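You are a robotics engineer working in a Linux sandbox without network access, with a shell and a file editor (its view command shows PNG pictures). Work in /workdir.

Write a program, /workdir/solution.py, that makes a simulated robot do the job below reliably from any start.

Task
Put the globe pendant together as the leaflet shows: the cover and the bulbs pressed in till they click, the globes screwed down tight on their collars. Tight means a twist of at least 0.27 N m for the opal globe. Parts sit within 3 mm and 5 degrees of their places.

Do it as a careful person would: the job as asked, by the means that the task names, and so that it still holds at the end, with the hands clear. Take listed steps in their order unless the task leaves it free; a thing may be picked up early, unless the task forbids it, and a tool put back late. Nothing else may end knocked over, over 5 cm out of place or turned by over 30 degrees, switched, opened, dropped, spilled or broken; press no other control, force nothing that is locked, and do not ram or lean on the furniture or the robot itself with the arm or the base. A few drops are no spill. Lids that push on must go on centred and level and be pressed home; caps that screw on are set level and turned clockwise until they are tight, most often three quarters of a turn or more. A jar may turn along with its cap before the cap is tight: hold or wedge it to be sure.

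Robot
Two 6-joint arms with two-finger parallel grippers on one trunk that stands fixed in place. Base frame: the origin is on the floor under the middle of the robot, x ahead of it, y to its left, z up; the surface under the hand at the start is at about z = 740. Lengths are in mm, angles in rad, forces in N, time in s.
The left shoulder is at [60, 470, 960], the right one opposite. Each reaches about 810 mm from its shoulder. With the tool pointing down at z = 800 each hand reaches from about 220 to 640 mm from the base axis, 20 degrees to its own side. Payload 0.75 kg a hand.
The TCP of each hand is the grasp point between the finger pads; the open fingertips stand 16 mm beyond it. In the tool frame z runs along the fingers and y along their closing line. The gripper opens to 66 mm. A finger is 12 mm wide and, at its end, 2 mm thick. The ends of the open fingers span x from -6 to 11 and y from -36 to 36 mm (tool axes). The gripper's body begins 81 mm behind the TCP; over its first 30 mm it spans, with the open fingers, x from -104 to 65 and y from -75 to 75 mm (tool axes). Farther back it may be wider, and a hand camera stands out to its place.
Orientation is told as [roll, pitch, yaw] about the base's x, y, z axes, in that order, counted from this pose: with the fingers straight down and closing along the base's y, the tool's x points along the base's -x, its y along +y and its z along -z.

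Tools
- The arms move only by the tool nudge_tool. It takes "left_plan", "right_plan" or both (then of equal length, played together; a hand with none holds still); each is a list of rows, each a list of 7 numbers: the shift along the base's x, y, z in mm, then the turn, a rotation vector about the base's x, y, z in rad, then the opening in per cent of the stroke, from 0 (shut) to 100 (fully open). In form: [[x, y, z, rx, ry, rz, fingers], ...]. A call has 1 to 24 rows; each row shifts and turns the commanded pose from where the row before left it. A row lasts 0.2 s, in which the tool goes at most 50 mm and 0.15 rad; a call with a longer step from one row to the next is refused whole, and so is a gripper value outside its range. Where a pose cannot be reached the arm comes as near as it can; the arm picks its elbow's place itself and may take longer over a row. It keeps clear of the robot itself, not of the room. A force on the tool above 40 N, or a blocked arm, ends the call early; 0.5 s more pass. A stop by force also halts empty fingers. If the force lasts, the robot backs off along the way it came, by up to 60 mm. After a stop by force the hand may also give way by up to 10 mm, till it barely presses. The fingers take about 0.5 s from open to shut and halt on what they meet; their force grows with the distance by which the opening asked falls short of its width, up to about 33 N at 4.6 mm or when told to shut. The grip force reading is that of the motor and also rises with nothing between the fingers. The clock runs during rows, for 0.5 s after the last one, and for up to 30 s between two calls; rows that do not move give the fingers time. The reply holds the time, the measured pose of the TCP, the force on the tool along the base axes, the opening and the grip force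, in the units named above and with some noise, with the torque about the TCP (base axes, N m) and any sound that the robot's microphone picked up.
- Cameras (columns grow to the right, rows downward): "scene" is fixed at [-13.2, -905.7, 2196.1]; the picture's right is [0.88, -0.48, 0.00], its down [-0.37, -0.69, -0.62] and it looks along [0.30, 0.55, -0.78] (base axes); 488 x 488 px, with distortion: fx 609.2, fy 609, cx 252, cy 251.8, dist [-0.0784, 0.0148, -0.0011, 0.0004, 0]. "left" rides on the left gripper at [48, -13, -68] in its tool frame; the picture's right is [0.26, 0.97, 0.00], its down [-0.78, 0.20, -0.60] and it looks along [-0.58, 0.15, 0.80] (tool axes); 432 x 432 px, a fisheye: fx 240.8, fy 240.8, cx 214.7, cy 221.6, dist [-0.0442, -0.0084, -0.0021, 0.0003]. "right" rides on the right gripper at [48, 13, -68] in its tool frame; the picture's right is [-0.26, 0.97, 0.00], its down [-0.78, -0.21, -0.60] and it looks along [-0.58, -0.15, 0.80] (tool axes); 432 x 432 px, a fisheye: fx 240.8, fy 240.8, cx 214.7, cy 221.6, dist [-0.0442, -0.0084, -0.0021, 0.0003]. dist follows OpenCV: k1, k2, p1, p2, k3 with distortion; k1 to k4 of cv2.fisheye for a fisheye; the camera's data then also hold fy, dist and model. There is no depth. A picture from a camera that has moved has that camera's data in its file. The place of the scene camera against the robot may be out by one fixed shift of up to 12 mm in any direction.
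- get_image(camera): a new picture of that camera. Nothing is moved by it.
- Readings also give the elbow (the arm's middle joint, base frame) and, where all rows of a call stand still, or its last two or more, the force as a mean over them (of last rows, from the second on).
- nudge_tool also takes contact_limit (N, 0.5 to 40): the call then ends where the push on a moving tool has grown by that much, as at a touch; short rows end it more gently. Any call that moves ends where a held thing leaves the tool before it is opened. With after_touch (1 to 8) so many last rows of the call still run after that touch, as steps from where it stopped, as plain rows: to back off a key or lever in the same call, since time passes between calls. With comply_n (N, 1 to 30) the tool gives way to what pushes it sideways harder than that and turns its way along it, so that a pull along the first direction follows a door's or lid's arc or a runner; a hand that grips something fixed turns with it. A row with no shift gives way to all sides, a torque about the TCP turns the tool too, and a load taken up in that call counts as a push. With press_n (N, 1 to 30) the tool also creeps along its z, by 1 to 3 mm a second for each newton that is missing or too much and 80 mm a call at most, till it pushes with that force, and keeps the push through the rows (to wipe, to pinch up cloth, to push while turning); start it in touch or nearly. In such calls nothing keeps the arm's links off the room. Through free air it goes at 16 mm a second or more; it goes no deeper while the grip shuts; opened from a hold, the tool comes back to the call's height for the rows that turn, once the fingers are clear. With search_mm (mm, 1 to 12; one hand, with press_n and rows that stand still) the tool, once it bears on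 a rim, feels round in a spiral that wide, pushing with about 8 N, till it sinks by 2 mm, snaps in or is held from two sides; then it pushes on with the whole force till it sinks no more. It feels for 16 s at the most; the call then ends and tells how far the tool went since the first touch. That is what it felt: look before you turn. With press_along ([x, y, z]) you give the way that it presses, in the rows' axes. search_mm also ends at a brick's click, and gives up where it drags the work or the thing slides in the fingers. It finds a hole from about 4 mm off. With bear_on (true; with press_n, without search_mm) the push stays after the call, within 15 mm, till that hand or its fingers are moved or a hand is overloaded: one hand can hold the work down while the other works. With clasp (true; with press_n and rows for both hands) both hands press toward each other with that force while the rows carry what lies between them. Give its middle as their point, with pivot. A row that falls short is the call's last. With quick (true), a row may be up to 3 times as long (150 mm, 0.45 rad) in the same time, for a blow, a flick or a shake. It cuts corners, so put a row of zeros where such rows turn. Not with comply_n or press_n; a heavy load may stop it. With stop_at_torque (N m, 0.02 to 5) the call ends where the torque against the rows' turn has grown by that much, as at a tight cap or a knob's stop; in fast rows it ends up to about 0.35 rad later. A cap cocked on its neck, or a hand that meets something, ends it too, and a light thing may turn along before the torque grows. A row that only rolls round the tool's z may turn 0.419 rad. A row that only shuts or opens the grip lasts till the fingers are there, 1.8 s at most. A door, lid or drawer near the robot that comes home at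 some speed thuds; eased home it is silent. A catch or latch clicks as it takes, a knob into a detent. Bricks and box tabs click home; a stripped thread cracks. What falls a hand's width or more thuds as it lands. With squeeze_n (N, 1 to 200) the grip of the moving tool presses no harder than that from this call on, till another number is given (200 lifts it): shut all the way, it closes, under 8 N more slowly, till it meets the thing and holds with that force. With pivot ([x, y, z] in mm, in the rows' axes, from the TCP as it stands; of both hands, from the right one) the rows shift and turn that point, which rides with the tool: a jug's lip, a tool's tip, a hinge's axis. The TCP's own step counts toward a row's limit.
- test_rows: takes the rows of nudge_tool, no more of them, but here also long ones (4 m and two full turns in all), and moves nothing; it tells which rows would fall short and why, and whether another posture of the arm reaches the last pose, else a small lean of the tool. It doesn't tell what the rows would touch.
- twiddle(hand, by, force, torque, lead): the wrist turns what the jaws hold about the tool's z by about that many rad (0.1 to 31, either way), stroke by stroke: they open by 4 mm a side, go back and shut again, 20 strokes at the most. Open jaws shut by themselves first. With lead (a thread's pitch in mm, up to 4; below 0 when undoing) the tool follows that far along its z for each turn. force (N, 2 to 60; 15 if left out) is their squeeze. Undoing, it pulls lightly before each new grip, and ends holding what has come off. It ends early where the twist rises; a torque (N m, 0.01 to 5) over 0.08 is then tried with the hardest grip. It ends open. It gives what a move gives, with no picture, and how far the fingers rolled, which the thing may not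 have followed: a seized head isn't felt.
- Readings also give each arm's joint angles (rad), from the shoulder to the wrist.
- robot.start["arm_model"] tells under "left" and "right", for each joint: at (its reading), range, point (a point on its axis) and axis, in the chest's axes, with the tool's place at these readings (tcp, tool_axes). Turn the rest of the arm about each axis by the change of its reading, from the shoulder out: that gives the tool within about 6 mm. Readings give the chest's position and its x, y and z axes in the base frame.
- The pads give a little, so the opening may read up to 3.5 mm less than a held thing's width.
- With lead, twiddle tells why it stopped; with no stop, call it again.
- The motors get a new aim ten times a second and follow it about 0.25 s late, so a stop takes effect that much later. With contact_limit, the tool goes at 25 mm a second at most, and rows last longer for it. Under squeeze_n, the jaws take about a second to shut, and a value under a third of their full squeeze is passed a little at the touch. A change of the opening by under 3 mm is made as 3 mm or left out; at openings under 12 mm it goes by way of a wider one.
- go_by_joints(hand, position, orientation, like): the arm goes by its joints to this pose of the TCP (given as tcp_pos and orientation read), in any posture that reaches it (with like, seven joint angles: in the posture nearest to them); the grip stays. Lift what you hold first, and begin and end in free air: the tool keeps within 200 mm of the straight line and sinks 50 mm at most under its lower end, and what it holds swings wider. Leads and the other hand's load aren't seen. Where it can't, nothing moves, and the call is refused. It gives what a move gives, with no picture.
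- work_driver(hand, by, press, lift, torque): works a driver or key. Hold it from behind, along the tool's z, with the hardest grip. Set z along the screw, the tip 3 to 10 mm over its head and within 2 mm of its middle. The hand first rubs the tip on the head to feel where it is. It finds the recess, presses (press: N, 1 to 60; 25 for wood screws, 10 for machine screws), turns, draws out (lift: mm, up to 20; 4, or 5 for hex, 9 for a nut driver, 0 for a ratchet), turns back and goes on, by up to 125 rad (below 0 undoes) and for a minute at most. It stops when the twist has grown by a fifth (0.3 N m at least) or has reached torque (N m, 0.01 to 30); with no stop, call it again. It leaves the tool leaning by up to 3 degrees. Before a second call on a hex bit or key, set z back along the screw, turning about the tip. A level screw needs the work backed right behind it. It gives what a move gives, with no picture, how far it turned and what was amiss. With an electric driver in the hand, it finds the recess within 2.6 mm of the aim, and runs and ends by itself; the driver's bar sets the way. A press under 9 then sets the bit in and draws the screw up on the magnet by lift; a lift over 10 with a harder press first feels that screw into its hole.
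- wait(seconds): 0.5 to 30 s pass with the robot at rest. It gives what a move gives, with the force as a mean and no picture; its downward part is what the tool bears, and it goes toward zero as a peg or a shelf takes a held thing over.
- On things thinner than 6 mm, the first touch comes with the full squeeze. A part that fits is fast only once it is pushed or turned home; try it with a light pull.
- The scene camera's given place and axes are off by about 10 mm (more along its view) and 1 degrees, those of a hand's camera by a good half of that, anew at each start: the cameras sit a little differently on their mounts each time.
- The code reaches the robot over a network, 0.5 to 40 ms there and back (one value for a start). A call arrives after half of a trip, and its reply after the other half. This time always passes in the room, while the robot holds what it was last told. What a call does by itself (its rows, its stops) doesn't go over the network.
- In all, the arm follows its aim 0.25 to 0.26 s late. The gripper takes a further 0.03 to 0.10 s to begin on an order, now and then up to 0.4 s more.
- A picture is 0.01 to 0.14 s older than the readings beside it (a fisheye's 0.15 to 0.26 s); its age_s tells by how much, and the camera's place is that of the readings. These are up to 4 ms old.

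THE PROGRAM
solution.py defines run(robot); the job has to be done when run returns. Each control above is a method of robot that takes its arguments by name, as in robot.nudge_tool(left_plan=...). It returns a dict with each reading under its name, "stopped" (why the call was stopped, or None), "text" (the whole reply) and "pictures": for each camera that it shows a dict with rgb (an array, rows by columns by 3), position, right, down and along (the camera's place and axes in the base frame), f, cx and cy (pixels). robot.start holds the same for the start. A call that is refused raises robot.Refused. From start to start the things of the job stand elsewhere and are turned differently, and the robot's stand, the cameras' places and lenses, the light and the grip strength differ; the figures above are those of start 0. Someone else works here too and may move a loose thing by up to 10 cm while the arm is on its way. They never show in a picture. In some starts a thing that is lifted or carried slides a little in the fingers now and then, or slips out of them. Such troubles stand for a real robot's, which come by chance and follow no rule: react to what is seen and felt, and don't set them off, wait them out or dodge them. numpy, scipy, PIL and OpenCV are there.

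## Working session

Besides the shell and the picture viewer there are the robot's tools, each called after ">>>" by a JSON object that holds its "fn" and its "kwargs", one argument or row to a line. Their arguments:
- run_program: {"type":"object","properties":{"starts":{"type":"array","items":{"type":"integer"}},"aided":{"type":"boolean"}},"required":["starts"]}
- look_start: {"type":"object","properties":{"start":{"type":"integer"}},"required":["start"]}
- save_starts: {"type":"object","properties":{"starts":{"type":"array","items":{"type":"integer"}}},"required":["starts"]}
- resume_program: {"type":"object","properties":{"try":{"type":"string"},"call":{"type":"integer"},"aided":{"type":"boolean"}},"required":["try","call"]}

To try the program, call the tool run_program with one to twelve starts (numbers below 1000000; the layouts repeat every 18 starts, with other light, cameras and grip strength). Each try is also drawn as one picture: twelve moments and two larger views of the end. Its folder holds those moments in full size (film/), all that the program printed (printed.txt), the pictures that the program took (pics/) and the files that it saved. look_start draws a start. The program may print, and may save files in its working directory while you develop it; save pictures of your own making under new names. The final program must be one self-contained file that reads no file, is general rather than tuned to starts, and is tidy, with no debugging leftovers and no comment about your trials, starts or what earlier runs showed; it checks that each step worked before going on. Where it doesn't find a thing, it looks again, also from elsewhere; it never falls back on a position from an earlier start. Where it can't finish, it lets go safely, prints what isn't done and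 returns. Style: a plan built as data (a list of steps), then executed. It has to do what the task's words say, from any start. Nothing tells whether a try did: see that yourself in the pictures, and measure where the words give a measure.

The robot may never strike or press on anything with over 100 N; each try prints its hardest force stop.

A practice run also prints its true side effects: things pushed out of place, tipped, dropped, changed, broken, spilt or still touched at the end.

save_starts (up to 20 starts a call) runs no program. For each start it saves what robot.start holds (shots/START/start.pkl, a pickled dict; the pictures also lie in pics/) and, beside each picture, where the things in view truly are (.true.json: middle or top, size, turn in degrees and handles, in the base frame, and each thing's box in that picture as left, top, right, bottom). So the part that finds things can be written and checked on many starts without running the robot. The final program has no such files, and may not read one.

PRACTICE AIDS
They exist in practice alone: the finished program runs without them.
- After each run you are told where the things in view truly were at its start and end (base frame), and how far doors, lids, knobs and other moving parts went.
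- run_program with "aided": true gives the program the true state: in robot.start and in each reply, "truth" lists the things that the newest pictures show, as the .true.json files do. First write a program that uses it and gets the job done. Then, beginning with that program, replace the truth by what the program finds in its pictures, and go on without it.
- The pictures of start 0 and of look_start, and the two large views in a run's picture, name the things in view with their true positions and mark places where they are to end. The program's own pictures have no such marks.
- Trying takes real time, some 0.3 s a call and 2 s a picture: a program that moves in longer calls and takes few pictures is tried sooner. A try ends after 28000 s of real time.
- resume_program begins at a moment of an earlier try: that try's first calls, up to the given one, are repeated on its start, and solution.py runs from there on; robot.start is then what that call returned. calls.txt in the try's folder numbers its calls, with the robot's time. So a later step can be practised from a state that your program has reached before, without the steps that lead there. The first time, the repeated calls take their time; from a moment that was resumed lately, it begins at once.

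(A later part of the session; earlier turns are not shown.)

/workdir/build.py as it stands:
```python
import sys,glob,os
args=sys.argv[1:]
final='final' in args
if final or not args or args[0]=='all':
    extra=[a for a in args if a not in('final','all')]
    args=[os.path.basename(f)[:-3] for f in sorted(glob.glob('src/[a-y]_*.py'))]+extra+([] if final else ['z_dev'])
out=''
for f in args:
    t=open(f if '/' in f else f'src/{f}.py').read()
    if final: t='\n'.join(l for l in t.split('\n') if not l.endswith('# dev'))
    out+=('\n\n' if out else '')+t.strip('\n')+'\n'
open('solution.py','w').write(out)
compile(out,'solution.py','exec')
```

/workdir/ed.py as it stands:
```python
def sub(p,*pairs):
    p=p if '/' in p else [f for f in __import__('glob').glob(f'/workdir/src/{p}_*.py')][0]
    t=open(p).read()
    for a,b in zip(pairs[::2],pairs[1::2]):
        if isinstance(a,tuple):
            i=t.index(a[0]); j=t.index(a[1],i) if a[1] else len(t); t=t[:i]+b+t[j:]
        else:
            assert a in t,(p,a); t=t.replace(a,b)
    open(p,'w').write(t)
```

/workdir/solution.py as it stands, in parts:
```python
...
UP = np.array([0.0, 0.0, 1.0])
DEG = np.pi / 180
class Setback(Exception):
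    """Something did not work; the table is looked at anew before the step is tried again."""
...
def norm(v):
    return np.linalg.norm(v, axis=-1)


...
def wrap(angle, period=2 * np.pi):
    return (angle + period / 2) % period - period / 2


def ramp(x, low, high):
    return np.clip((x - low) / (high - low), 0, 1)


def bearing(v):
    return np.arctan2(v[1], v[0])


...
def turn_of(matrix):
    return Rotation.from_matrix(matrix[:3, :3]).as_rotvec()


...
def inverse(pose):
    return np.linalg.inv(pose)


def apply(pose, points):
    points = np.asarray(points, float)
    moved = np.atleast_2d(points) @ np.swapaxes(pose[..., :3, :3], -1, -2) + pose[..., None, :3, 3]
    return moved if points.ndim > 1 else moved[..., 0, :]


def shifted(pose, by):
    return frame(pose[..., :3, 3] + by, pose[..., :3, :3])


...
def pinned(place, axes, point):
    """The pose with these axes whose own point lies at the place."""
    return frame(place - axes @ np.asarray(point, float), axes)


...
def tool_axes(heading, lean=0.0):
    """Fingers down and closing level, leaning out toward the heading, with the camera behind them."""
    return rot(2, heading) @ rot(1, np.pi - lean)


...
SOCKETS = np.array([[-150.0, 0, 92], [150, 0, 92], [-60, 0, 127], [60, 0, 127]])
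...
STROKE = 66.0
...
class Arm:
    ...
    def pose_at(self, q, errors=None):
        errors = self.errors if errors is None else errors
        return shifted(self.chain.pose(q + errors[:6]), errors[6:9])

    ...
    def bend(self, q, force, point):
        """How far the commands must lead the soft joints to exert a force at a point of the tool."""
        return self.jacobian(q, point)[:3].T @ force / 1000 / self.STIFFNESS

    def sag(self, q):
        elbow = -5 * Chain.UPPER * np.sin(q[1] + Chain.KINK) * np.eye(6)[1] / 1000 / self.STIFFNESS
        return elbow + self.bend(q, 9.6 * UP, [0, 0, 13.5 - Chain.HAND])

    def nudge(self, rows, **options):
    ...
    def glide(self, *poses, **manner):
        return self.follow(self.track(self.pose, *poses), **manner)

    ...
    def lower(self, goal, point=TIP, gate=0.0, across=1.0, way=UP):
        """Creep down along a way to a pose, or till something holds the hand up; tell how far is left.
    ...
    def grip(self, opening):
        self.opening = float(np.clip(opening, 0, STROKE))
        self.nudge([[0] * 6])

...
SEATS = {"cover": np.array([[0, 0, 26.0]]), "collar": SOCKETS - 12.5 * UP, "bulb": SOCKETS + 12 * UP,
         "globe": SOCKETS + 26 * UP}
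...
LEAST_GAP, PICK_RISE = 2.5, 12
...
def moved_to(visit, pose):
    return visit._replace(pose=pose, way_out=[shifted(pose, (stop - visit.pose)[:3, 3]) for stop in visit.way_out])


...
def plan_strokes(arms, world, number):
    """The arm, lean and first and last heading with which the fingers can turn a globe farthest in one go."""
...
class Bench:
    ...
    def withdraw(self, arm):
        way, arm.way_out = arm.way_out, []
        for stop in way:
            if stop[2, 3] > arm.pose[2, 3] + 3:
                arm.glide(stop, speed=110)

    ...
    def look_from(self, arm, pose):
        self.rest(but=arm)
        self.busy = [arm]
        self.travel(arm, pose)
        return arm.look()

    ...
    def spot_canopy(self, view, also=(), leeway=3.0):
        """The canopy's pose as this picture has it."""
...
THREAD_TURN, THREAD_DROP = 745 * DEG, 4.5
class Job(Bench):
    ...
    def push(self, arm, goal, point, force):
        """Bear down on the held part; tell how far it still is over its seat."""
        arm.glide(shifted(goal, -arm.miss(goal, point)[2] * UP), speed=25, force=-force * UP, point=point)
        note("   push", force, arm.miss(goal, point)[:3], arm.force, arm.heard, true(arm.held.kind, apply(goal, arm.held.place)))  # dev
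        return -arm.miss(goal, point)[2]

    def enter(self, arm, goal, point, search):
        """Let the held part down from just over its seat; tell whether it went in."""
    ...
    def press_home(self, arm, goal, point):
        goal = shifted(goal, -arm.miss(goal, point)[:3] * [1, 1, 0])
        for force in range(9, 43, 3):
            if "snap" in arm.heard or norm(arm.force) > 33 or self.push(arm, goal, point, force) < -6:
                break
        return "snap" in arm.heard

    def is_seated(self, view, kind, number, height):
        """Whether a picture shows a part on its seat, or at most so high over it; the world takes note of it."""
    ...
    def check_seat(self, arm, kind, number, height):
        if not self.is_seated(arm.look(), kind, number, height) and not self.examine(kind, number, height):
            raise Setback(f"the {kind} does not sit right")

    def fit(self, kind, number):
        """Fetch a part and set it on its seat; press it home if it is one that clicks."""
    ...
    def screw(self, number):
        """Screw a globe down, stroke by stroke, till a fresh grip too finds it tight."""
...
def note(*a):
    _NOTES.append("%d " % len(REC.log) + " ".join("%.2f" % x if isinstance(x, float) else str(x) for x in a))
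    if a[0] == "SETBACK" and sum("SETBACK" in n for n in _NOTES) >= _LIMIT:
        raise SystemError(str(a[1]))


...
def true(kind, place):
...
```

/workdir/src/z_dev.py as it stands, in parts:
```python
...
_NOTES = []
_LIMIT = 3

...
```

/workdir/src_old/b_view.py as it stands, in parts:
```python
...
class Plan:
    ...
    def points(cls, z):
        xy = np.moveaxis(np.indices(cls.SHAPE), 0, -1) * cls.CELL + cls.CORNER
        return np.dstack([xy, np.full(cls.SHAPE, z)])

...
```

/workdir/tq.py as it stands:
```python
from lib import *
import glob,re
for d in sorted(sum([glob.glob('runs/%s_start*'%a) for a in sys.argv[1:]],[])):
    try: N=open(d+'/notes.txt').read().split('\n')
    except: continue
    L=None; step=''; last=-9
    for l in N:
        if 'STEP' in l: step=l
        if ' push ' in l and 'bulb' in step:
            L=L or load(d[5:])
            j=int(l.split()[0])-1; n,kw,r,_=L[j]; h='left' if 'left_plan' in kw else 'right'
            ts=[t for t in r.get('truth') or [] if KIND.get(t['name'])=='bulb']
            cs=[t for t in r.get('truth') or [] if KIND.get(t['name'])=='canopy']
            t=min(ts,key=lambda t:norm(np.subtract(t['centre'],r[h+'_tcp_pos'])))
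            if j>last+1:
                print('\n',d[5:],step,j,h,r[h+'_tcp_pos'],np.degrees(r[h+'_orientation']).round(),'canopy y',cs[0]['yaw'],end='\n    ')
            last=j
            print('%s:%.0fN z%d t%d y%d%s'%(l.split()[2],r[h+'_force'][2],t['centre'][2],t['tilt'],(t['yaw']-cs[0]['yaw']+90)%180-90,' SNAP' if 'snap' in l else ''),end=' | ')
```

```bash
cd /workdir && sed -n 140,270p src/h_plan.py
```

```text
    poses, widths, _ = zip(*grips_on(part))
    for arm in arms:
        room, cost = Room(arm, things), awkwardness(arm, arm.joints(np.array(poses)))
        for k in np.argsort(cost)[:np.isfinite(cost).sum()]:
            visit = room.visit(poses[k], widths[k], Thing(part.kind, inverse(poses[k]) @ part.pose), PICK_RISE)
            if visit and visit.cost < 7:
                return True
    return False


def plan_move(arms, world, part, goals, surcharges, fitting):
    """The easiest way to carry a part to one of the goals with one grip, or None. A part in hand keeps its grip."""
    holder, best = next((arm for arm in arms if arm.held), None), None
    arms, grips = ([holder], [(holder.pose, holder.width + 2, 0)]) if holder else (arms, grips_on(part))
    for arm in arms if grips and len(goals) else ():
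        picks, widths, costs = (np.array(column) for column in zip(*grips))
        ease = costs + awkwardness(arm, arm.joints(picks))
        kept = np.argsort(ease)[:min(np.isfinite(ease).sum(), 150000 // len(goals))]
        picks, widths, costs, ease = picks[kept], widths[kept], costs[kept], ease[kept]
        puts = np.array(goals) @ inverse(part.pose) @ picks[:, None]
        extra = np.array(surcharges) + np.where(np.abs(puts[..., 2, 1]) < 0.33, 6 * np.abs(puts[..., 2, 1]), np.inf)
        off_lean = np.abs(lean_of(puts) - HOLDS[part.kind].lean)
        extra += np.where(lean_of(puts) > -0.2, 3 * off_lean, np.inf) if fitting else off_lean
        room, visits = Room(arm, world.things(part)), {}

        def visit(pose, k, rise):
            key = np.round(pose * [30, 30, 30, 0.5]).astype(int).tobytes()
            if key not in visits:
                visits[key] = room.visit(pose, widths[k], Thing(part.kind, inverse(picks[k]) @ part.pose), rise)
            return visits[key]

        least = ease[:, None] + extra + awkwardness(arm, arm.joints(puts))
        for k, g in zip(*np.unravel_index(np.argsort(least, axis=None), least.shape)):
            if least[k, g] >= (best.cost - 0.3 if best else np.inf) or len(visits) > (300 if best else 1200):
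                break
            pick = Visit(0, picks[k], 0, []) if holder else visit(picks[k], k, PICK_RISE)
            if pick and (put := visit(puts[k, g], k, HOLDS[part.kind].rise if fitting else PICK_RISE)):
                cost = costs[k] + extra[k, g] + pick.cost + put.cost
                if not best or cost < best.cost:
                    best = Move(cost, arm, part, pick, put, goals[g])
    return best


def plan_fitting(arms, world, part, seat):
    spins = (0, np.pi) if part.kind in ("cover", "bulb") else HEADINGS - bearing(seat[:, 0])
    return plan_move(arms, world, part, seat @ frame(axes=rot(2, spins)), np.zeros(len(spins)), True)


def in_the_way(arms, world, part, seat):
    """The loose parts that keep the hand from taking this one straight to the seat."""
    cleared = copy(world)
    cleared.loose = []
    if move := plan_fitting(arms, cleared, part, seat):
        for other, visit in product(world.loose, (move.put, move.pick)):
            path = move.arm.track(visit.pose, *visit.way_out)
            if other is not part and Room(move.arm, [other]).hand_gap(path, visit.opening).min() < 2 * LEAST_GAP:
                yield other


def free_places(arms, world, part, seat):
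    """Bare places on the table and their costs: best those with room round them from which the seat is reached."""
    grid, usable = table_grid(0)[::4, ::4].reshape(-1, 3), world.usable[::4, ::4].ravel()
    gap = np.minimum(Solids(world.things(part)).gap(grid + 10 * UP, 100), usable)
    reach = np.max([norm((grid - arm.chain.shoulder)[:, :2]) for arm in arms], 0)
    cost = 4 * ramp(gap, 90, 35) ** 2 + np.maximum(reach - 540, 0) / 40 + np.abs(grid[:, 0] - 330) / 100
    cost[gap < 38], places, handy = np.inf, [], []
    while np.isfinite(cost.min()) and len(places) < (6 if seat is None else 16) and len(handy) < 3:
        place = grid[cost.argmin()]
        places.append((place, cost.min()))
        cost[norm(grid - place) < 45] = np.inf
        if seat is not None:
            later, moved = copy(world), Thing(part.kind, frame(place + FOOT[part.kind] * UP, seat[:3, :3]))
            later.loose = [other for other in world.loose if other is not part]
            if onward := plan_fitting(arms, later, moved, seat):
                handy.append((place, places[-1][1] + onward.cost))
    return handy or places[:6]


def plan_parking(arms, world, part, upright=True, seat=None):
    """Set a part on a free place: upright and best turned as its seat is, or else lying with its top outward."""
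    wanted = 0 if upright else 80 * DEG if part.kind == "globe" else 90 * DEG
    axes = turn((wanted - tilt(part.pose)) * unit(np.cross(UP, part.axis))) @ part.pose[:3, :3]
    balls = part_balls(part.kind)
    height = (balls[:, 3] - balls[:, :3] @ axes[2]).max()
    if not upright:
        off = np.abs(wrap(HEADINGS + bearing(axes[:, 2]))) / 3
    elif part.kind in ("cover", "bulb"):
        off = np.abs(wrap(HEADINGS + bearing(axes[:, 0]) - bearing(world.canopy.pose[:, 0]), np.pi))
    else:
        off = 0 * HEADINGS
    pairs = list(product(free_places(arms, world, part, seat), zip(HEADINGS, 3 * ramp(off, 0.15, 0.8))))
    return plan_move(arms, world, part,
                     [frame(place + height * UP, rot(2, spin) @ axes) for (place, _), (spin, _) in pairs],
                     [first + second for (_, first), (_, second) in pairs], False)


def plan_vantage(arms, world, place, distance, lean, shunned=()):
    """An arm and a visit from which its camera sees a place past the fingertips, from another side than before."""
    headings, leans, distances = np.reshape(
        np.meshgrid(HEADINGS, np.arange(-10, 61, 10) * DEG, distance + np.array([0, 30, 70])), (3, -1))
    axes = tool_axes(headings, leans)
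    poses = frame(place + 5 * axes[..., 0] - distances[:, None] * axes[..., 2], axes)
    extra = 6 * np.abs(leans - lean) + (distances - distance) / 30
    for eye in shunned:
        extra += 4 * ramp(np.abs(wrap(headings - bearing(place - eye))), 60 * DEG, 0)
    others = Solids([thing for thing in world.things() if norm(thing.place - place) > 3])
    best = (np.inf, None, None)
    for arm in arms:
        room, least = Room(arm, world.things()), extra + awkwardness(arm, arm.joints(poses))
        for k in np.argsort(least):
            if least[k] >= best[0]:
                break
            if room.hand_gap(arm.joints(poses[k]), STROKE) > 12 and (visit := room.visit(poses[k], STROKE)):
                hidden = others.hides(place + np.outer([-17, -8, 0, 10], UP), (poses[k] @ arm.mount())[:3, 3])
                best = min(best, (visit.cost + extra[k] + 3 * hidden.sum(), arm, visit), key=lambda b: b[0])
    return best[1:]


def plan_pull(arm, world, way):
    """The visits at which an arm takes the inner stem on its side and, having drawn the canopy, lets it go."""
    stem = max(apply(world.canopy.pose, [[-60, 0, 45], [60, 0, 45]]), key=lambda place: arm.side * place[1])
    poses = pinned(stem, tool_axes(*np.reshape(np.meshgrid(HEADINGS, np.arange(40, 71, 5) * DEG), (2, -1))), TIP)
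    cost = awkwardness(arm, arm.joints(poses))
    rooms = [Room(arm, [*world.things(), Thing("canopy", shifted(world.canopy.pose, by))][1:]) for by in (0, way)]
    for k in np.argsort(cost)[:np.isfinite(cost).sum()]:
        visits = [room.visit(shifted(poses[k], by), 26) for room, by in zip(rooms, (0, way))]
        if all(visits) and max(visit.cost for visit in visits) < cost[k] + 3:
            return visits
    return None
```

```bash
cd /workdir && cp -r src src_bak2 && python3 - <<'EOF'
from ed import sub
sub('d', '''    def relax(self):''', '''    def bear(self, q, force, point):
        """Stay at these joint angles and exert a force at a point of the tool."""
        aim = q + self.bend(q, force, point)
        a, b = self.chain.pose(self.sag(self.q) + self.lag * self.PLAY + [self.q + self.strain, aim])
        self.nudge([(np.r_[(b - a)[:3, 3], turn_of(b @ inverse(a))] / 3).tolist()] * 3)
        self.strain = aim - self.q

    def relax(self):''')
sub('h', 'LEAST_GAP, PICK_RISE = 2.5, 12\n', 'LEAST_GAP, PICK_RISE = 2.5, 12\nTWIST_POINT = np.array([3.0, 0, 6])  # where in the tool the middle of a globe lies while it is screwed down\n',
 'HOLDS["globe"].points[0]', 'TWIST_POINT')
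sub('j', '''THREAD_TURN, THREAD_DROP = 745 * DEG, 4.5

''', '''THREAD_TURN, THREAD_DROP = 745 * DEG, 4.5
TIGHT = 0.27  # N m


class Twister:
    """A hand that screws a globe down, in strokes from a first heading of the tool to a last one."""

    def __init__(self, arm, centre, lean, first, last):
        self.arm, self.centre, self.lean, self.first, self.last = arm, centre, lean, first, last
        self.turned, self.twists, self.asides = 0.0, [0.15], {first: 0.0}

    def heading_of(self, pose):
        middle = (self.first + self.last) / 2
        return middle + wrap(bearing(pose[:, 1]) - np.pi / 2 - middle)

    def pose(self, heading, rise=0.0):
        return pinned(self.centre + rise * UP, tool_axes(heading, self.lean), TWIST_POINT)

    def astride(self, heading, rise=0.0):
        """The pose in which the fingers are evenly on both sides of the globe, as they were in the last stroke."""
        pose = self.pose(heading, rise)
        return shifted(pose, np.interp(heading, *zip(*sorted(self.asides.items()))) * pose[:3, 1])

    def swing_to(self, heading):
        headings = np.linspace(self.heading_of(self.arm.pose), heading, 20)
        self.arm.glide(self.astride(headings[0], 12), speed=60)
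        self.arm.glide(*(self.astride(heading, 12) for heading in headings), speed=150)

    def excess(self, readings=1):
        """By how much the last twists all exceeded that of the free turning, which is the joints' own friction."""
        return min(self.twists[-readings:]) - min(np.median(self.twists), 0.2)

    def stroke(self):
        """Grip the globe, turn it and let go; tell whether it would not turn further."""
        arm, heading, stuck = self.arm, self.first, False
        self.swing_to(heading)
        arm.lower(self.astride(heading), TWIST_POINT, across=1.5)
        arm.grip(0)
        if arm.width < 52:
            raise Setback("the fingers did not take the globe")
        self.asides, rise = {}, -arm.miss(self.pose(heading), TWIST_POINT)[2]
        self.twists.append(np.median(self.twists))
        while True:
            self.asides[heading] = -arm.miss(self.pose(heading), TWIST_POINT)[:3] @ self.pose(heading)[:3, 1]
            if stuck or heading <= self.last or arm.width < 53.5:
                break
            step = min(heading - self.last, (4 + 10 * ramp(self.excess(), 0.35, 0.05)) * DEG)
            heading, self.turned = max(heading - step, self.last), self.turned + step
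            rise -= step * THREAD_DROP / THREAD_TURN
            arm.glide(self.pose(heading, rise), force=-5 * UP, point=TWIST_POINT)
            self.twists.append(arm.moment[2])
            note("   turn %.0f" % (self.turned / DEG), arm.moment[2], arm.width, arm.force, true("globe", self.centre))  # dev
            stuck = self.excess() > 1.8 * TIGHT or self.excess(4) > 1.25 * TIGHT
        arm.glide(arm.pose, speed=60)
        arm.grip(STROKE)
        return stuck

    def tighten(self):
        """Tell whether the globe got tight. A stop that comes early or softly has to be met again in a new grip."""
        stops = 0
        for _ in range(int(4 * THREAD_TURN / (self.first - self.last)) + 4):
            stops = stops + 1 if self.stroke() else 0
            if stops > (self.turned < 0.9 * THREAD_TURN or self.excess() < 1.8 * TIGHT):
                return True
        return False

''',
'''        self.to_pull, self.turned = 2 * self.arms, np.zeros(len(SOCKETS))
        self.in_doubt = None
''', '''        self.to_pull, self.in_doubt = 2 * self.arms, None
''',
('    def push(self, arm, goal', '    def enter('), '',
('    def press_home(self, arm, goal, point):', '    def is_seated('), '''    def press_home(self, arm, point):
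        """Bear down ever harder, keeping the fingers straight over the part's foot; tell whether it clicked."""
        q, force, aside = arm.q, 2, np.zeros(3)
        for _ in range(16):
            miss = arm.miss(arm.pose_at(q))[:3]
            force = max(force + 4 - 7 * ramp(norm(miss[:2]), 1, 3), 6)
            aside[:2] = np.clip(aside[:2] + 0.9 * miss[:2], -7, 7)
            if "snap" in arm.heard or force > 36 or norm(arm.force) > 33 or miss[2] > 6:
                break
            arm.bear(q, aside - force * UP, point)
            note("   push", int(force), arm.miss(arm.pose_at(q))[:3], aside[:2], arm.force, arm.heard, true(arm.held.kind, apply(arm.pose, arm.held.place)))  # dev
        return "snap" in arm.heard

''',
'self.press_home(arm, goal, foot)', 'self.press_home(arm, foot)',
'self.turned[number], self.in_doubt = 0, (kind, number)', 'self.in_doubt = (kind, number)',
('    def stroke(self, arm, number, pose_for', '    def stand_clear'), '''    def screw(self, number):
        self.fit("globe", number)
        if not (plan := plan_strokes(self.arms, self.world, number)):
            raise Setback("there is no room to turn the globe")
        arm, lean, first, last, visit = plan
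        note("STROKES", arm.hand, lean / DEG, (first - last) / DEG)  # dev
        centre = apply(self.spot_canopy(self.look_from(arm, visit.way_out[1])), SEATS["globe"][number])
        hand = Twister(arm, centre + THREAD_DROP / 2 * UP, lean, first, last)
        arm.grip(STROKE)
        arm.way_out = moved_to(visit, hand.pose(hand.heading_of(visit.pose))).way_out
        arm.glide(shifted(arm.way_out[0], 10 * UP), speed=80)
        self.in_doubt = ("globe", number)
        tight = hand.tighten()
        hand.swing_to(hand.heading_of(visit.pose))
        self.withdraw(arm)
        if not tight:
            raise Setback("the globe does not get tight")
        self.check_seat(arm, "globe", number, 0)

''')
EOF
python3 build.py all && python3 -m pyflakes solution.py 2>/dev/null | head
```

```text
(no output)
```

```bash
cd /workdir && python3 - <<'EOF'
from ed import sub
sub('j', '''        self.twists.append(np.median(self.twists))
''', '', 'stuck = self.excess() > 1.8 * TIGHT or self.excess(4) > 1.25 * TIGHT', 'stuck = self.excess() > 1.8 * TIGHT or (len(self.asides) >= 4 and self.excess(4) > 1.25 * TIGHT)',
'''        tight = hand.tighten()
        hand.swing_to(hand.heading_of(visit.pose))
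        self.withdraw(arm)
        if not tight:
            raise Setback("the globe does not get tight")
''', '''        try:
            hand.tighten()
        finally:
            arm.grip(STROKE)
            hand.swing_to(hand.heading_of(visit.pose))
        self.withdraw(arm)
''', '''        """Tell whether the globe got tight. A stop that comes early or softly has to be met again in a new grip."""''',
'''        """Go on till the globe is tight. A stop that comes early or softly has to be met again in a new grip."""''',
'''                return True
        return False


class Job''', '''                return
        raise Setback("the globe does not get tight")


class Job''')
sub('src/z_dev.py','_LIMIT = 3','_LIMIT = 6')
EOF
python3 build.py all
```

```text
(no output)
```

>>> {"fn": "run_program", "kwargs": {
  "starts": [0,1,5,6,8,10,12,13,2,4,14,15],
  "aided": true
}}

```text
start 0: the program ran to its end; ended at 3006 s after 1826 calls; force stops 0; side effects: none; picture: runs/019_start0/film.png
truly, at the start (base frame, mm): pendant canopy middle [545.0, 8.0, 803.0], turned -93.0 degrees; brass collar middle [305.0, 156.0, 744.0], turned 113.0 degrees; brass collar middle [373.0, 60.0, 744.0], turned -79.0 degrees; brass collar middle [397.0, -59.0, 744.0], turned 50.0 degrees; brass collar middle [642.0, 98.0, 744.0], turned 86.0 degrees; terminal cover middle [707.0, -176.0, 750.0], turned 0.0 degrees; capsule bulb middle [336.0, 36.0, 747.0], turned -40.0 degrees; opal globe middle [568.0, 627.0, 765.0], turned -7.0 degrees; capsule bulb middle [682.0, -120.0, 761.0], turned 102.0 degrees; opal globe middle [383.0, 133.0, 772.0], turned -173.0 degrees; capsule bulb middle [445.0, -321.0, 761.0], turned 23.0 degrees; opal globe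 middle [687.0, 412.0, 772.0], turned -137.0 degrees; capsule bulb middle [487.0, -282.0, 761.0], turned 174.0 degrees; opal globe middle [272.0, 396.0, 768.0], turned 23.0 degrees; bulb holder middle [540.0, -320.0, 750.0], turned -90.0 degrees; globe holder middle [537.0, 347.0, 752.0], turned -112.0 degrees
truly, at the end (base frame, mm): pendant canopy middle [478.0, 6.0, 803.0], turned -94.0 degrees; brass collar middle [489.0, 156.0, 819.0], turned 51.0 degrees; brass collar middle [473.0, -54.0, 854.0], turned -103.0 degrees; brass collar middle [467.0, -144.0, 819.0], turned 3.0 degrees; brass collar middle [482.0, 66.0, 854.0], turned 34.0 degrees; terminal cover middle [478.0, 6.0, 766.0], turned -94.0 degrees; opal globe middle [474.0, -53.0, 891.0], turned 99.0 degrees; opal globe middle [468.0, -143.0, 856.0], turned 123.0 degrees; opal globe middle [488.0, 156.0, 856.0], turned 178.0 degrees; opal globe middle [482.0, 66.0, 891.0], turned -35.0 degrees; globe holder middle [537.0, 347.0, 752.0], turned -112.0 degrees; bulb holder middle [540.0, -320.0, 750.0], turned -90.0 degrees
While trying to press the cover on: nudge_tool was refused: row 14 steps farther than a row can; nothing moved.
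While trying to set collar 1 on: things round a collar have moved.
While trying to set globe 2 on: the globe did not go in.
While trying to screw globe 4 tight: the globe does not sit right.
While trying to screw globe 4 tight: the canopy was not found.
DEV STOP the canopy was not found 1580 STEP screw globe 4 tight
real 5961 s, cpu 268 s, 1826 calls, 273 pics (799 s)

start 1: the program ran to its end; ended at 3051 s after 2196 calls; force stops 0; side effects: pl bulb3 is still touched; picture: runs/019_start1/film.png
truly, at the start (base frame, mm): pendant canopy middle [570.0, 0.0, 803.0], turned -90.0 degrees; brass collar middle [689.0, 128.0, 744.0], turned -162.0 degrees; brass collar middle [433.0, -174.0, 744.0], turned 29.0 degrees; brass collar middle [367.0, 269.0, 744.0], turned 164.0 degrees; brass collar middle [319.0, -210.0, 744.0], turned -85.0 degrees; terminal cover middle [448.0, 23.0, 750.0], turned -156.0 degrees; capsule bulb middle [625.0, -412.0, 761.0], turned -51.0 degrees; opal globe middle [687.0, 351.0, 772.0], turned -133.0 degrees; capsule bulb middle [356.0, -225.0, 761.0], turned -138.0 degrees; opal globe middle [555.0, 452.0, 772.0], turned 45.0 degrees; capsule bulb middle [675.0, -132.0, 761.0], turned 104.0 degrees; opal globe middle [344.0, 86.0, 768.0], turned 30.0 degrees; capsule bulb middle [387.0, -85.0, 761.0], turned 127.0 degrees; opal globe middle [671.0, 35.0, 772.0], turned 110.0 degrees; globe holder middle [558.0, 294.0, 752.0], turned -89.0 degrees; bulb holder middle [540.0, -320.0, 750.0], turned -90.0 degrees
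truly, at the end (base frame, mm): pendant canopy middle [472.0, 0.0, 803.0], turned -90.0 degrees; brass collar middle [473.0, 60.0, 854.0], turned -143.0 degrees; brass collar middle [472.0, -60.0, 854.0], turned 70.0 degrees; brass collar middle [472.0, 150.0, 819.0], turned 79.0 degrees; capsule bulb middle [471.0, -150.0, 844.0], turned -89.0 degrees; opal globe middle [687.0, 351.0, 772.0], turned -133.0 degrees; capsule bulb middle [473.0, 150.0, 844.0], turned -90.0 degrees; opal globe middle [555.0, 452.0, 772.0], turned 45.0 degrees; capsule bulb middle [471.0, -60.0, 879.0], turned 93.0 degrees; opal globe middle [336.0, 91.0, 772.0], turned -26.0 degrees; capsule bulb middle [508.0, 13.0, 886.0], turned 94.0 degrees; opal globe middle [334.0, -31.0, 772.0], turned 149.0 degrees; globe holder middle [558.0, 294.0, 752.0], turned -89.0 degrees; leaflet middle [844.0, -19.0, 873.0], turned -91.0 degrees; bulb holder middle [540.0, -320.0, 750.0], turned -90.0 degrees
While trying to press the cover on: no cover could be brought to its place.
While trying to press the cover on: a part is out of reach.
While trying to press the cover on: the fingers did not get round the cover.
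While trying to press the cover on: things round a bulb have moved.
While trying to press bulb 2 in: the canopy is no longer where it was.
DEV STOP nudge_tool was refused: row 1 steps farther than a row can; nothing moved 2143 STEP press bulb 4 in
real 5565 s, cpu 330 s, 2196 calls, 389 pics (701 s)

start 5: the program ran to its end; ended at 1037 s after 707 calls; force stops 0; side effects: pl bulb1 is still touched; picture: runs/019_start5/film.png
truly, at the start (base frame, mm): pendant canopy middle [520.0, -50.0, 803.0], turned -90.0 degrees; brass collar middle [351.0, -103.0, 744.0], turned -120.0 degrees; brass collar middle [625.0, -26.0, 744.0], turned 71.0 degrees; brass collar middle [327.0, 114.0, 744.0], turned -16.0 degrees; brass collar middle [407.0, 22.0, 744.0], turned 177.0 degrees; terminal cover middle [614.0, -296.0, 750.0], turned -56.0 degrees; capsule bulb middle [375.0, -250.0, 761.0], turned -141.0 degrees; opal globe middle [516.0, 400.0, 772.0], turned -76.0 degrees; capsule bulb middle [427.0, 58.0, 761.0], turned -76.0 degrees; opal globe middle [636.0, 302.0, 772.0], turned -142.0 degrees; capsule bulb middle [379.0, -216.0, 761.0], turned -72.0 degrees; opal globe middle [329.0, 69.0, 772.0], turned 7.0 degrees; capsule bulb middle [425.0, -352.0, 761.0], turned -98.0 degrees; opal globe middle [648.0, -210.0, 768.0], turned -35.0 degrees; bulb holder middle [460.0, -352.0, 750.0], turned -69.0 degrees; globe holder middle [495.0, 260.0, 752.0], turned -90.0 degrees
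truly, at the end (base frame, mm): pendant canopy middle [466.0, -54.0, 803.0], turned -88.0 degrees; brass collar middle [470.0, -204.0, 819.0], turned -140.0 degrees; brass collar middle [462.0, 96.0, 819.0], turned 64.0 degrees; brass collar middle [464.0, 5.0, 854.0], turned 45.0 degrees; brass collar middle [467.0, -115.0, 854.0], turned 169.0 degrees; terminal cover middle [466.0, -54.0, 766.0], turned -89.0 degrees; opal globe middle [516.0, 400.0, 772.0], turned -76.0 degrees; capsule bulb middle [411.0, -104.0, 935.0], turned -100.0 degrees; opal globe middle [636.0, 302.0, 772.0], turned -142.0 degrees; capsule bulb middle [462.0, 96.0, 844.0], turned -91.0 degrees; opal globe middle [280.0, 15.0, 772.0], turned -3.0 degrees; capsule bulb middle [470.0, -204.0, 844.0], turned -90.0 degrees; opal globe middle [648.0, -210.0, 768.0], turned -35.0 degrees; bulb holder middle [460.0, -352.0, 750.0], turned -69.0 degrees; globe holder middle [495.0, 260.0, 752.0], turned -90.0 degrees; leaflet middle [793.0, -74.0, 873.0], turned -90.0 degrees
While trying to bring the parts within reach: things round a bulb have moved.
While trying to press bulb 3 in: the canopy is no longer where it was.
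While trying to press bulb 3 in: there is no place to set the bulb down.
While trying to press bulb 3 in: there is no place to set the bulb down.
While trying to press bulb 3 in: there is no place to set the bulb down.
DEV STOP there is no place to set the bulb down 684 STEP press bulb 3 in
real 3034 s, cpu 235 s, 707 calls, 131 pics (228 s)

start 6: the simulator could not run this start; take another

start 8: the simulator could not run this start; take another

start 10: the simulator could not run this start; take another

start 12: the program ran to its end; ended at 1144 s after 717 calls; force stops 1, the hardest at 40 N; side effects: pl bulb holder tipped; pl bulb holder on the floor; pl bulb holder was pushed out of place; pl bulb2 is still touched; picture: runs/019_start12/film.png
truly, at the start (base frame, mm): pendant canopy middle [572.0, -7.0, 803.0], turned -103.0 degrees; brass collar middle [321.0, 85.0, 744.0], turned -114.0 degrees; brass collar middle [308.0, 305.0, 744.0], turned 53.0 degrees; brass collar middle [423.0, 142.0, 744.0], turned 175.0 degrees; brass collar middle [383.0, -158.0, 744.0], turned 75.0 degrees; terminal cover middle [297.0, -275.0, 750.0], turned 175.0 degrees; capsule bulb middle [411.0, -152.0, 761.0], turned 25.0 degrees; opal globe middle [480.0, 451.0, 772.0], turned -174.0 degrees; capsule bulb middle [394.0, -251.0, 761.0], turned -4.0 degrees; opal globe middle [572.0, 378.0, 786.0], turned -114.0 degrees; capsule bulb middle [564.0, -398.0, 761.0], turned -39.0 degrees; opal globe middle [322.0, 98.0, 781.0], turned -80.0 degrees; capsule bulb middle [522.0, -444.0, 761.0], turned -60.0 degrees; opal globe middle [425.0, -5.0, 772.0], turned -178.0 degrees; globe holder middle [495.0, 310.0, 752.0], turned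 -90.0 degrees; bulb holder middle [490.0, -320.0, 750.0], turned -90.0 degrees
truly, at the end (base frame, mm): pendant canopy middle [476.0, -175.0, 803.0], turned -127.0 degrees; brass collar middle [512.0, -127.0, 854.0], turned 10.0 degrees; brass collar middle [565.0, -54.0, 819.0], turned 180.0 degrees; brass collar middle [441.0, -223.0, 854.0], turned -119.0 degrees; brass collar middle [387.0, -296.0, 819.0], turned 62.0 degrees; terminal cover middle [476.0, -175.0, 766.0], turned -126.0 degrees; capsule bulb middle [411.0, -152.0, 761.0], turned 25.0 degrees; opal globe middle [480.0, 451.0, 772.0], turned -174.0 degrees; capsule bulb middle [352.0, -213.0, 748.0], turned -13.0 degrees; opal globe middle [224.0, -49.0, 772.0], turned -104.0 degrees; capsule bulb middle [392.0, -293.0, 880.0], turned 55.0 degrees; opal globe middle [315.0, -1.0, 772.0], turned -79.0 degrees; capsule bulb middle [386.0, -295.0, 845.0], turned -124.0 degrees; opal globe middle [425.0, -5.0, 772.0], turned -178.0 degrees; globe holder middle [495.0, 310.0, 752.0], turned -90.0 degrees
While trying to set collar 4 on: no collar was found.
While trying to set collar 4 on: things round a globe have moved.
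While trying to press bulb 1 in: the right arm was stopped: stopped in row 4 (right hand): the force on the tool passed its limit at 40 N (the readings are from after the stop); the commanded pose is now the measured one.
While trying to press bulb 1 in: the free place is no longer free.
While trying to press bulb 1 in: the right arm was stopped: stopped in row 17 (right hand): the held thing left the tool; the commanded pose is now the measured one.
DEV STOP the bulb has shifted too far in the fingers 667 STEP press bulb 1 in
real 3119 s, cpu 243 s, 717 calls, 149 pics (350 s)

start 13: the simulator could not run this start; take another

start 2: the program ran to its end; ended at 1321 s after 793 calls; force stops 1, the hardest at 40 N; side effects: none; picture: runs/019_start2/film.png
truly, at the start (base frame, mm): pendant canopy middle [562.0, 60.0, 803.0], turned -103.0 degrees; brass collar middle [377.0, -81.0, 744.0], turned 108.0 degrees; brass collar middle [343.0, 192.0, 744.0], turned -68.0 degrees; brass collar middle [331.0, 117.0, 744.0], turned -58.0 degrees; brass collar middle [348.0, 314.0, 744.0], turned -101.0 degrees; terminal cover middle [254.0, -151.0, 750.0], turned 40.0 degrees; capsule bulb middle [409.0, -389.0, 761.0], turned 45.0 degrees; opal globe middle [408.0, 93.0, 772.0], turned -38.0 degrees; capsule bulb middle [570.0, -330.0, 761.0], turned -33.0 degrees; opal globe middle [580.0, 427.0, 786.0], turned -123.0 degrees; capsule bulb middle [413.0, -14.0, 761.0], turned 19.0 degrees; opal globe middle [492.0, 329.0, 772.0], turned -105.0 degrees; capsule bulb middle [419.0, -193.0, 761.0], turned 98.0 degrees; opal globe middle [482.0, 483.0, 772.0], turned 21.0 degrees; bulb holder middle [490.0, -270.0, 750.0], turned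 -90.0 degrees
truly, at the end (base frame, mm): pendant canopy middle [520.0, 30.0, 803.0], turned -112.0 degrees; brass collar middle [462.0, -109.0, 819.0], turned 103.0 degrees; brass collar middle [542.0, 85.0, 854.0], turned -8.0 degrees; brass collar middle [577.0, 168.0, 819.0], turned -15.0 degrees; opal globe middle [408.0, 93.0, 772.0], turned -38.0 degrees; opal globe middle [580.0, 427.0, 786.0], turned -123.0 degrees; opal globe middle [492.0, 329.0, 772.0], turned -105.0 degrees; capsule bulb middle [331.0, -218.0, 761.0], turned -135.0 degrees; opal globe middle [482.0, 483.0, 772.0], turned 21.0 degrees; bulb holder middle [490.0, -270.0, 750.0], turned -90.0 degrees; globe holder middle [588.0, 411.0, 752.0], turned -65.0 degrees
While trying to press bulb 1 in: the right arm was stopped: stopped in row 4 (right hand): the force on the tool passed its limit at 40 N (the readings are from after the stop); the commanded pose is now the measured one.
While trying to press bulb 1 in: the right arm was stopped: stopped in row 16 (right hand): the held thing left the tool; the commanded pose is now the measured one.
While trying to press bulb 1 in: the bulb has shifted too far in the fingers.
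While trying to press bulb 1 in: the bulb has shifted too far in the fingers.
While trying to press bulb 1 in: the bulb has shifted too far in the fingers.
DEV STOP things round a bulb have moved 726 STEP press bulb 1 in
real 3281 s, cpu 232 s, 793 calls, 162 pics (401 s)

start 4: the simulator could not run this start; take another

start 14: the simulator could not run this start; take another

start 15: the simulator could not run this start; take another
```

```bash
cd /workdir; python3 tq.py 019 | cut -c1-420; grep -A14 -m1 " push .*" <(awk '/STEP press bulb 1/{f=1} f' runs/019_start12/notes.txt) | cut -c1-170
```

```text
 019_start0 537 STEP press bulb 1 in 614 right [488.2, -138.0, 865.3] [ -3. -28.  52.] canopy y -92.0
    6:13N z845 t1 y1 | 10:16N z845 t1 y1 | 14:17N z845 t4 y1 | 15:21N z845 t4 y1 | 16:21N z844 t3 y1 SNAP | 
 019_start0 625 STEP press bulb 2 in 702 left [500.8, 166.5, 862.5] [  2. -61. -90.] canopy y -92.0
    6:17N z845 t1 y4 | 10:22N z845 t1 y4 | 14:26N z844 t0 y4 SNAP | 
 019_start0 711 STEP press bulb 3 in 769 right [487.9, -50.8, 900.6] [ -3. -32.  52.] canopy y -92.0
    6:12N z880 t1 y2 | 10:14N z880 t2 y2 | 11:16N z880 t2 y2 | 14:19N z880 t2 y2 | 16:19N z879 t2 y2 SNAP | 
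 019_start0 780 STEP press bulb 4 in 841 right [485.9, 69.5, 900.8] [ -4. -43.  35.] canopy y -92.0
    6:12N z880 t1 y4 | 10:13N z880 t1 y4 | 13:17N z880 t1 y4 | 16:22N z880 t1 y3 | 20:22N z879 t1 y4 SNAP | 
 019_start1 1821 STEP press bulb 1 in 1878 right [471.4, -145.6, 865.3] [  1. -30.  21.] canopy y -89.0
    6:9N z845 t6 y1 | 10:11N z845 t7 y0 | 14:17N z845 t7 y0 | 17:18N z845 t8 y0 | 19:22N z845 t8 y0 | 21:22N z845 t8 y0 | 22:24N z845 t8 y-1 | 25:26N z845 t6 y-1 | 29:27N z845 t7 y0 | 30:28N z845 t6 y0 | 30:29N z845 t6 y0 | 32:29N z845 t6 y0 | 33:30N z845 t6 y0 | 35:30N z845 t6 y0 | 35:31N z845 t7 y0 | 34:32N z845 t7 y0 | 
 019_start1 1821 STEP press bulb 1 in 1908 right [465.5, -148.0, 862.4] [  1. -25.  22.] canopy y -90.0
    6:5N z846 t10 y0 | 6:6N z846 t10 y0 | 6:6N z846 t8 y0 | 7:9N z846 t7 y0 | 10:11N z845 t6 y0 | 
 019_start1 1821 STEP press bulb 1 in 1930 right [467.6, -147.4, 861.1] [  1. -21.  23.] canopy y -91.0
    6:15N z845 t2 y1 | 10:16N z845 t2 y1 | 14:17N z844 t2 y1 SNAP | 
 019_start1 1939 STEP press bulb 2 in 1993 right [467.5, 149.4, 863.9] [  4. -52.  43.] canopy y -91.0
    6:12N z845 t2 y0 | 10:14N z845 t1 y0 | 13:18N z845 t2 y0 | 14:20N z845 t2 y0 | 16:21N z845 t3 y0 | 17:21N z845 t3 y0 | 19:23N z844 t3 y0 SNAP | 
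 019_start1 2078 STEP press bulb 3 in 2133 right [461.6, -57.3, 897.7] [  2. -37.  16.] canopy y -90.0
    6:12N z880 t1 y3 | 10:16N z880 t1 y3 | 14:20N z880 t1 y3 | 18:22N z879 t1 y3 SNAP | 
 019_start1 2143 STEP press bulb 4 in 2193 right [450.4, 61.7, 894.5] [ 19. -69. -18.] canopy y -90.0
    6:-2N z882 t13 y10 | 9:0N z882 t14 y10 | 6:-2N z885 t26 y4 | 
 019_start12 530 STEP press bulb 1 in 583 right [538.8, -154.7, 865.8] [  3. -24.  32.] canopy y -103.0
    6:0N z845 t3 y0 | 10:6N z845 t3 y0 | 14:7N z845 t3 y0 | 18:10N z845 t3 y0 | 22:14N z845 t3 y0 | 25:16N z845 t2 y0 | 26:16N z845 t2 y0 | 27:20N z845 t2 y0 | 29:19N z845 t2 y1 | 33:22N z845 t2 y0 | 
 019_start2 323 STEP press bulb 1 in 377 right [526.2, -94.9, 865.8] [  6. -31.   5.] canopy y -103.0
    6:0N z845 t1 y1 | 10:4N z845 t1 y1 | 14:7N z845 t1 y1 | 18:10N z845 t1 y1 | 22:13N z845 t1 y1 | 26:17N z845 t1 y1 | 29:18N z845 t1 y0 | 33:22N z845 t1 y0 | 
 019_start5 503 STEP press bulb 1 in 574 right [473.7, -202.4, 865.3] [ 0. -4. 26.] canopy y -89.0
    6:14N z845 t1 y-2 | 10:15N z845 t0 y-2 | 14:18N z845 t0 y-2 | 18:23N z844 t0 y-2 SNAP | 
 019_start5 584 STEP press bulb 2 in 674 right [463.1, 95.3, 863.6] [  1. -36.  60.] canopy y -89.0
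    6:15N z845 t0 y-2 | 10:17N z845 t0 y-2 | 14:22N z845 t0 y-2 | 18:25N z844 t0 y-2 SNAP | 
584    push 6 [ 0.2 -0.1 -0.2] [0. 0.] [-5.  -1.9  0.2]  TRUE [ 3.9 -2.9 -1.7] y-103 t3
585    push 10 [ 0.2 -0.1 -0. ] [ 0.2 -0.1] [3.8 0.8 5.7]  TRUE [ 3.9 -3.  -1.5] y-103 t3
586    push 14 [0.5 0.1 0. ] [ 0.4 -0.2] [0.6 0.6 7.3]  TRUE [ 3.2 -2.7 -1.5] y-103 t3
587    push 18 [0.4 0.5 0.3] [ 0.8 -0. ] [1.3 1.  9.7]  TRUE [ 3.1 -2.3 -1.2] y-103 t3
588    push 22 [0.5 0.9 0.4] [1.2 0.4] [ 3.6  1.3 13.6]  TRUE [ 3.2 -2.9 -1.1] y-103 t3
589    push 25 [1.4 1.3 1. ] [1.7 1.3] [ 3.3  0.6 16.5]  TRUE [ 4.1 -2.6 -0.5] y-103 t2
590    push 26 [1.6 1.3 0.9] [2.9 2.4] [-1.2 -2.6 15.7]  TRUE [ 3.3 -2.6 -0.6] y-103 t2
591    push 27 [1.2 0.8 1.1] [4.3 3.5] [ 1.9 -1.1 19.7]  TRUE [ 4.  -3.  -0.4] y-103 t2
592    push 29 [0.8 0.6 0.9] [5.4 4.3] [-1.3 -2.  19.3]  TRUE [ 3.5 -2.3 -0.6] y-102 t2
593    push 33 [0.6 0.5 1. ] [6.1 4.8] [-2.8 -2.1 21.5]  TRUE [ 3.3 -2.4 -0.5] y-103 t2
594 HEARD snap
596 SETBACK the right arm was stopped: stopped in row 4 (right hand): the force on the tool passed its limit at 40 N (the readings are from after the stop); the commanded
598 HEARD thud
600 held [1.6 0.  1.4] [ 0.1 -2.9 -1.7] 0.74 45 68 w 13.10 SLID
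600 SETBACK the free place is no longer free
```

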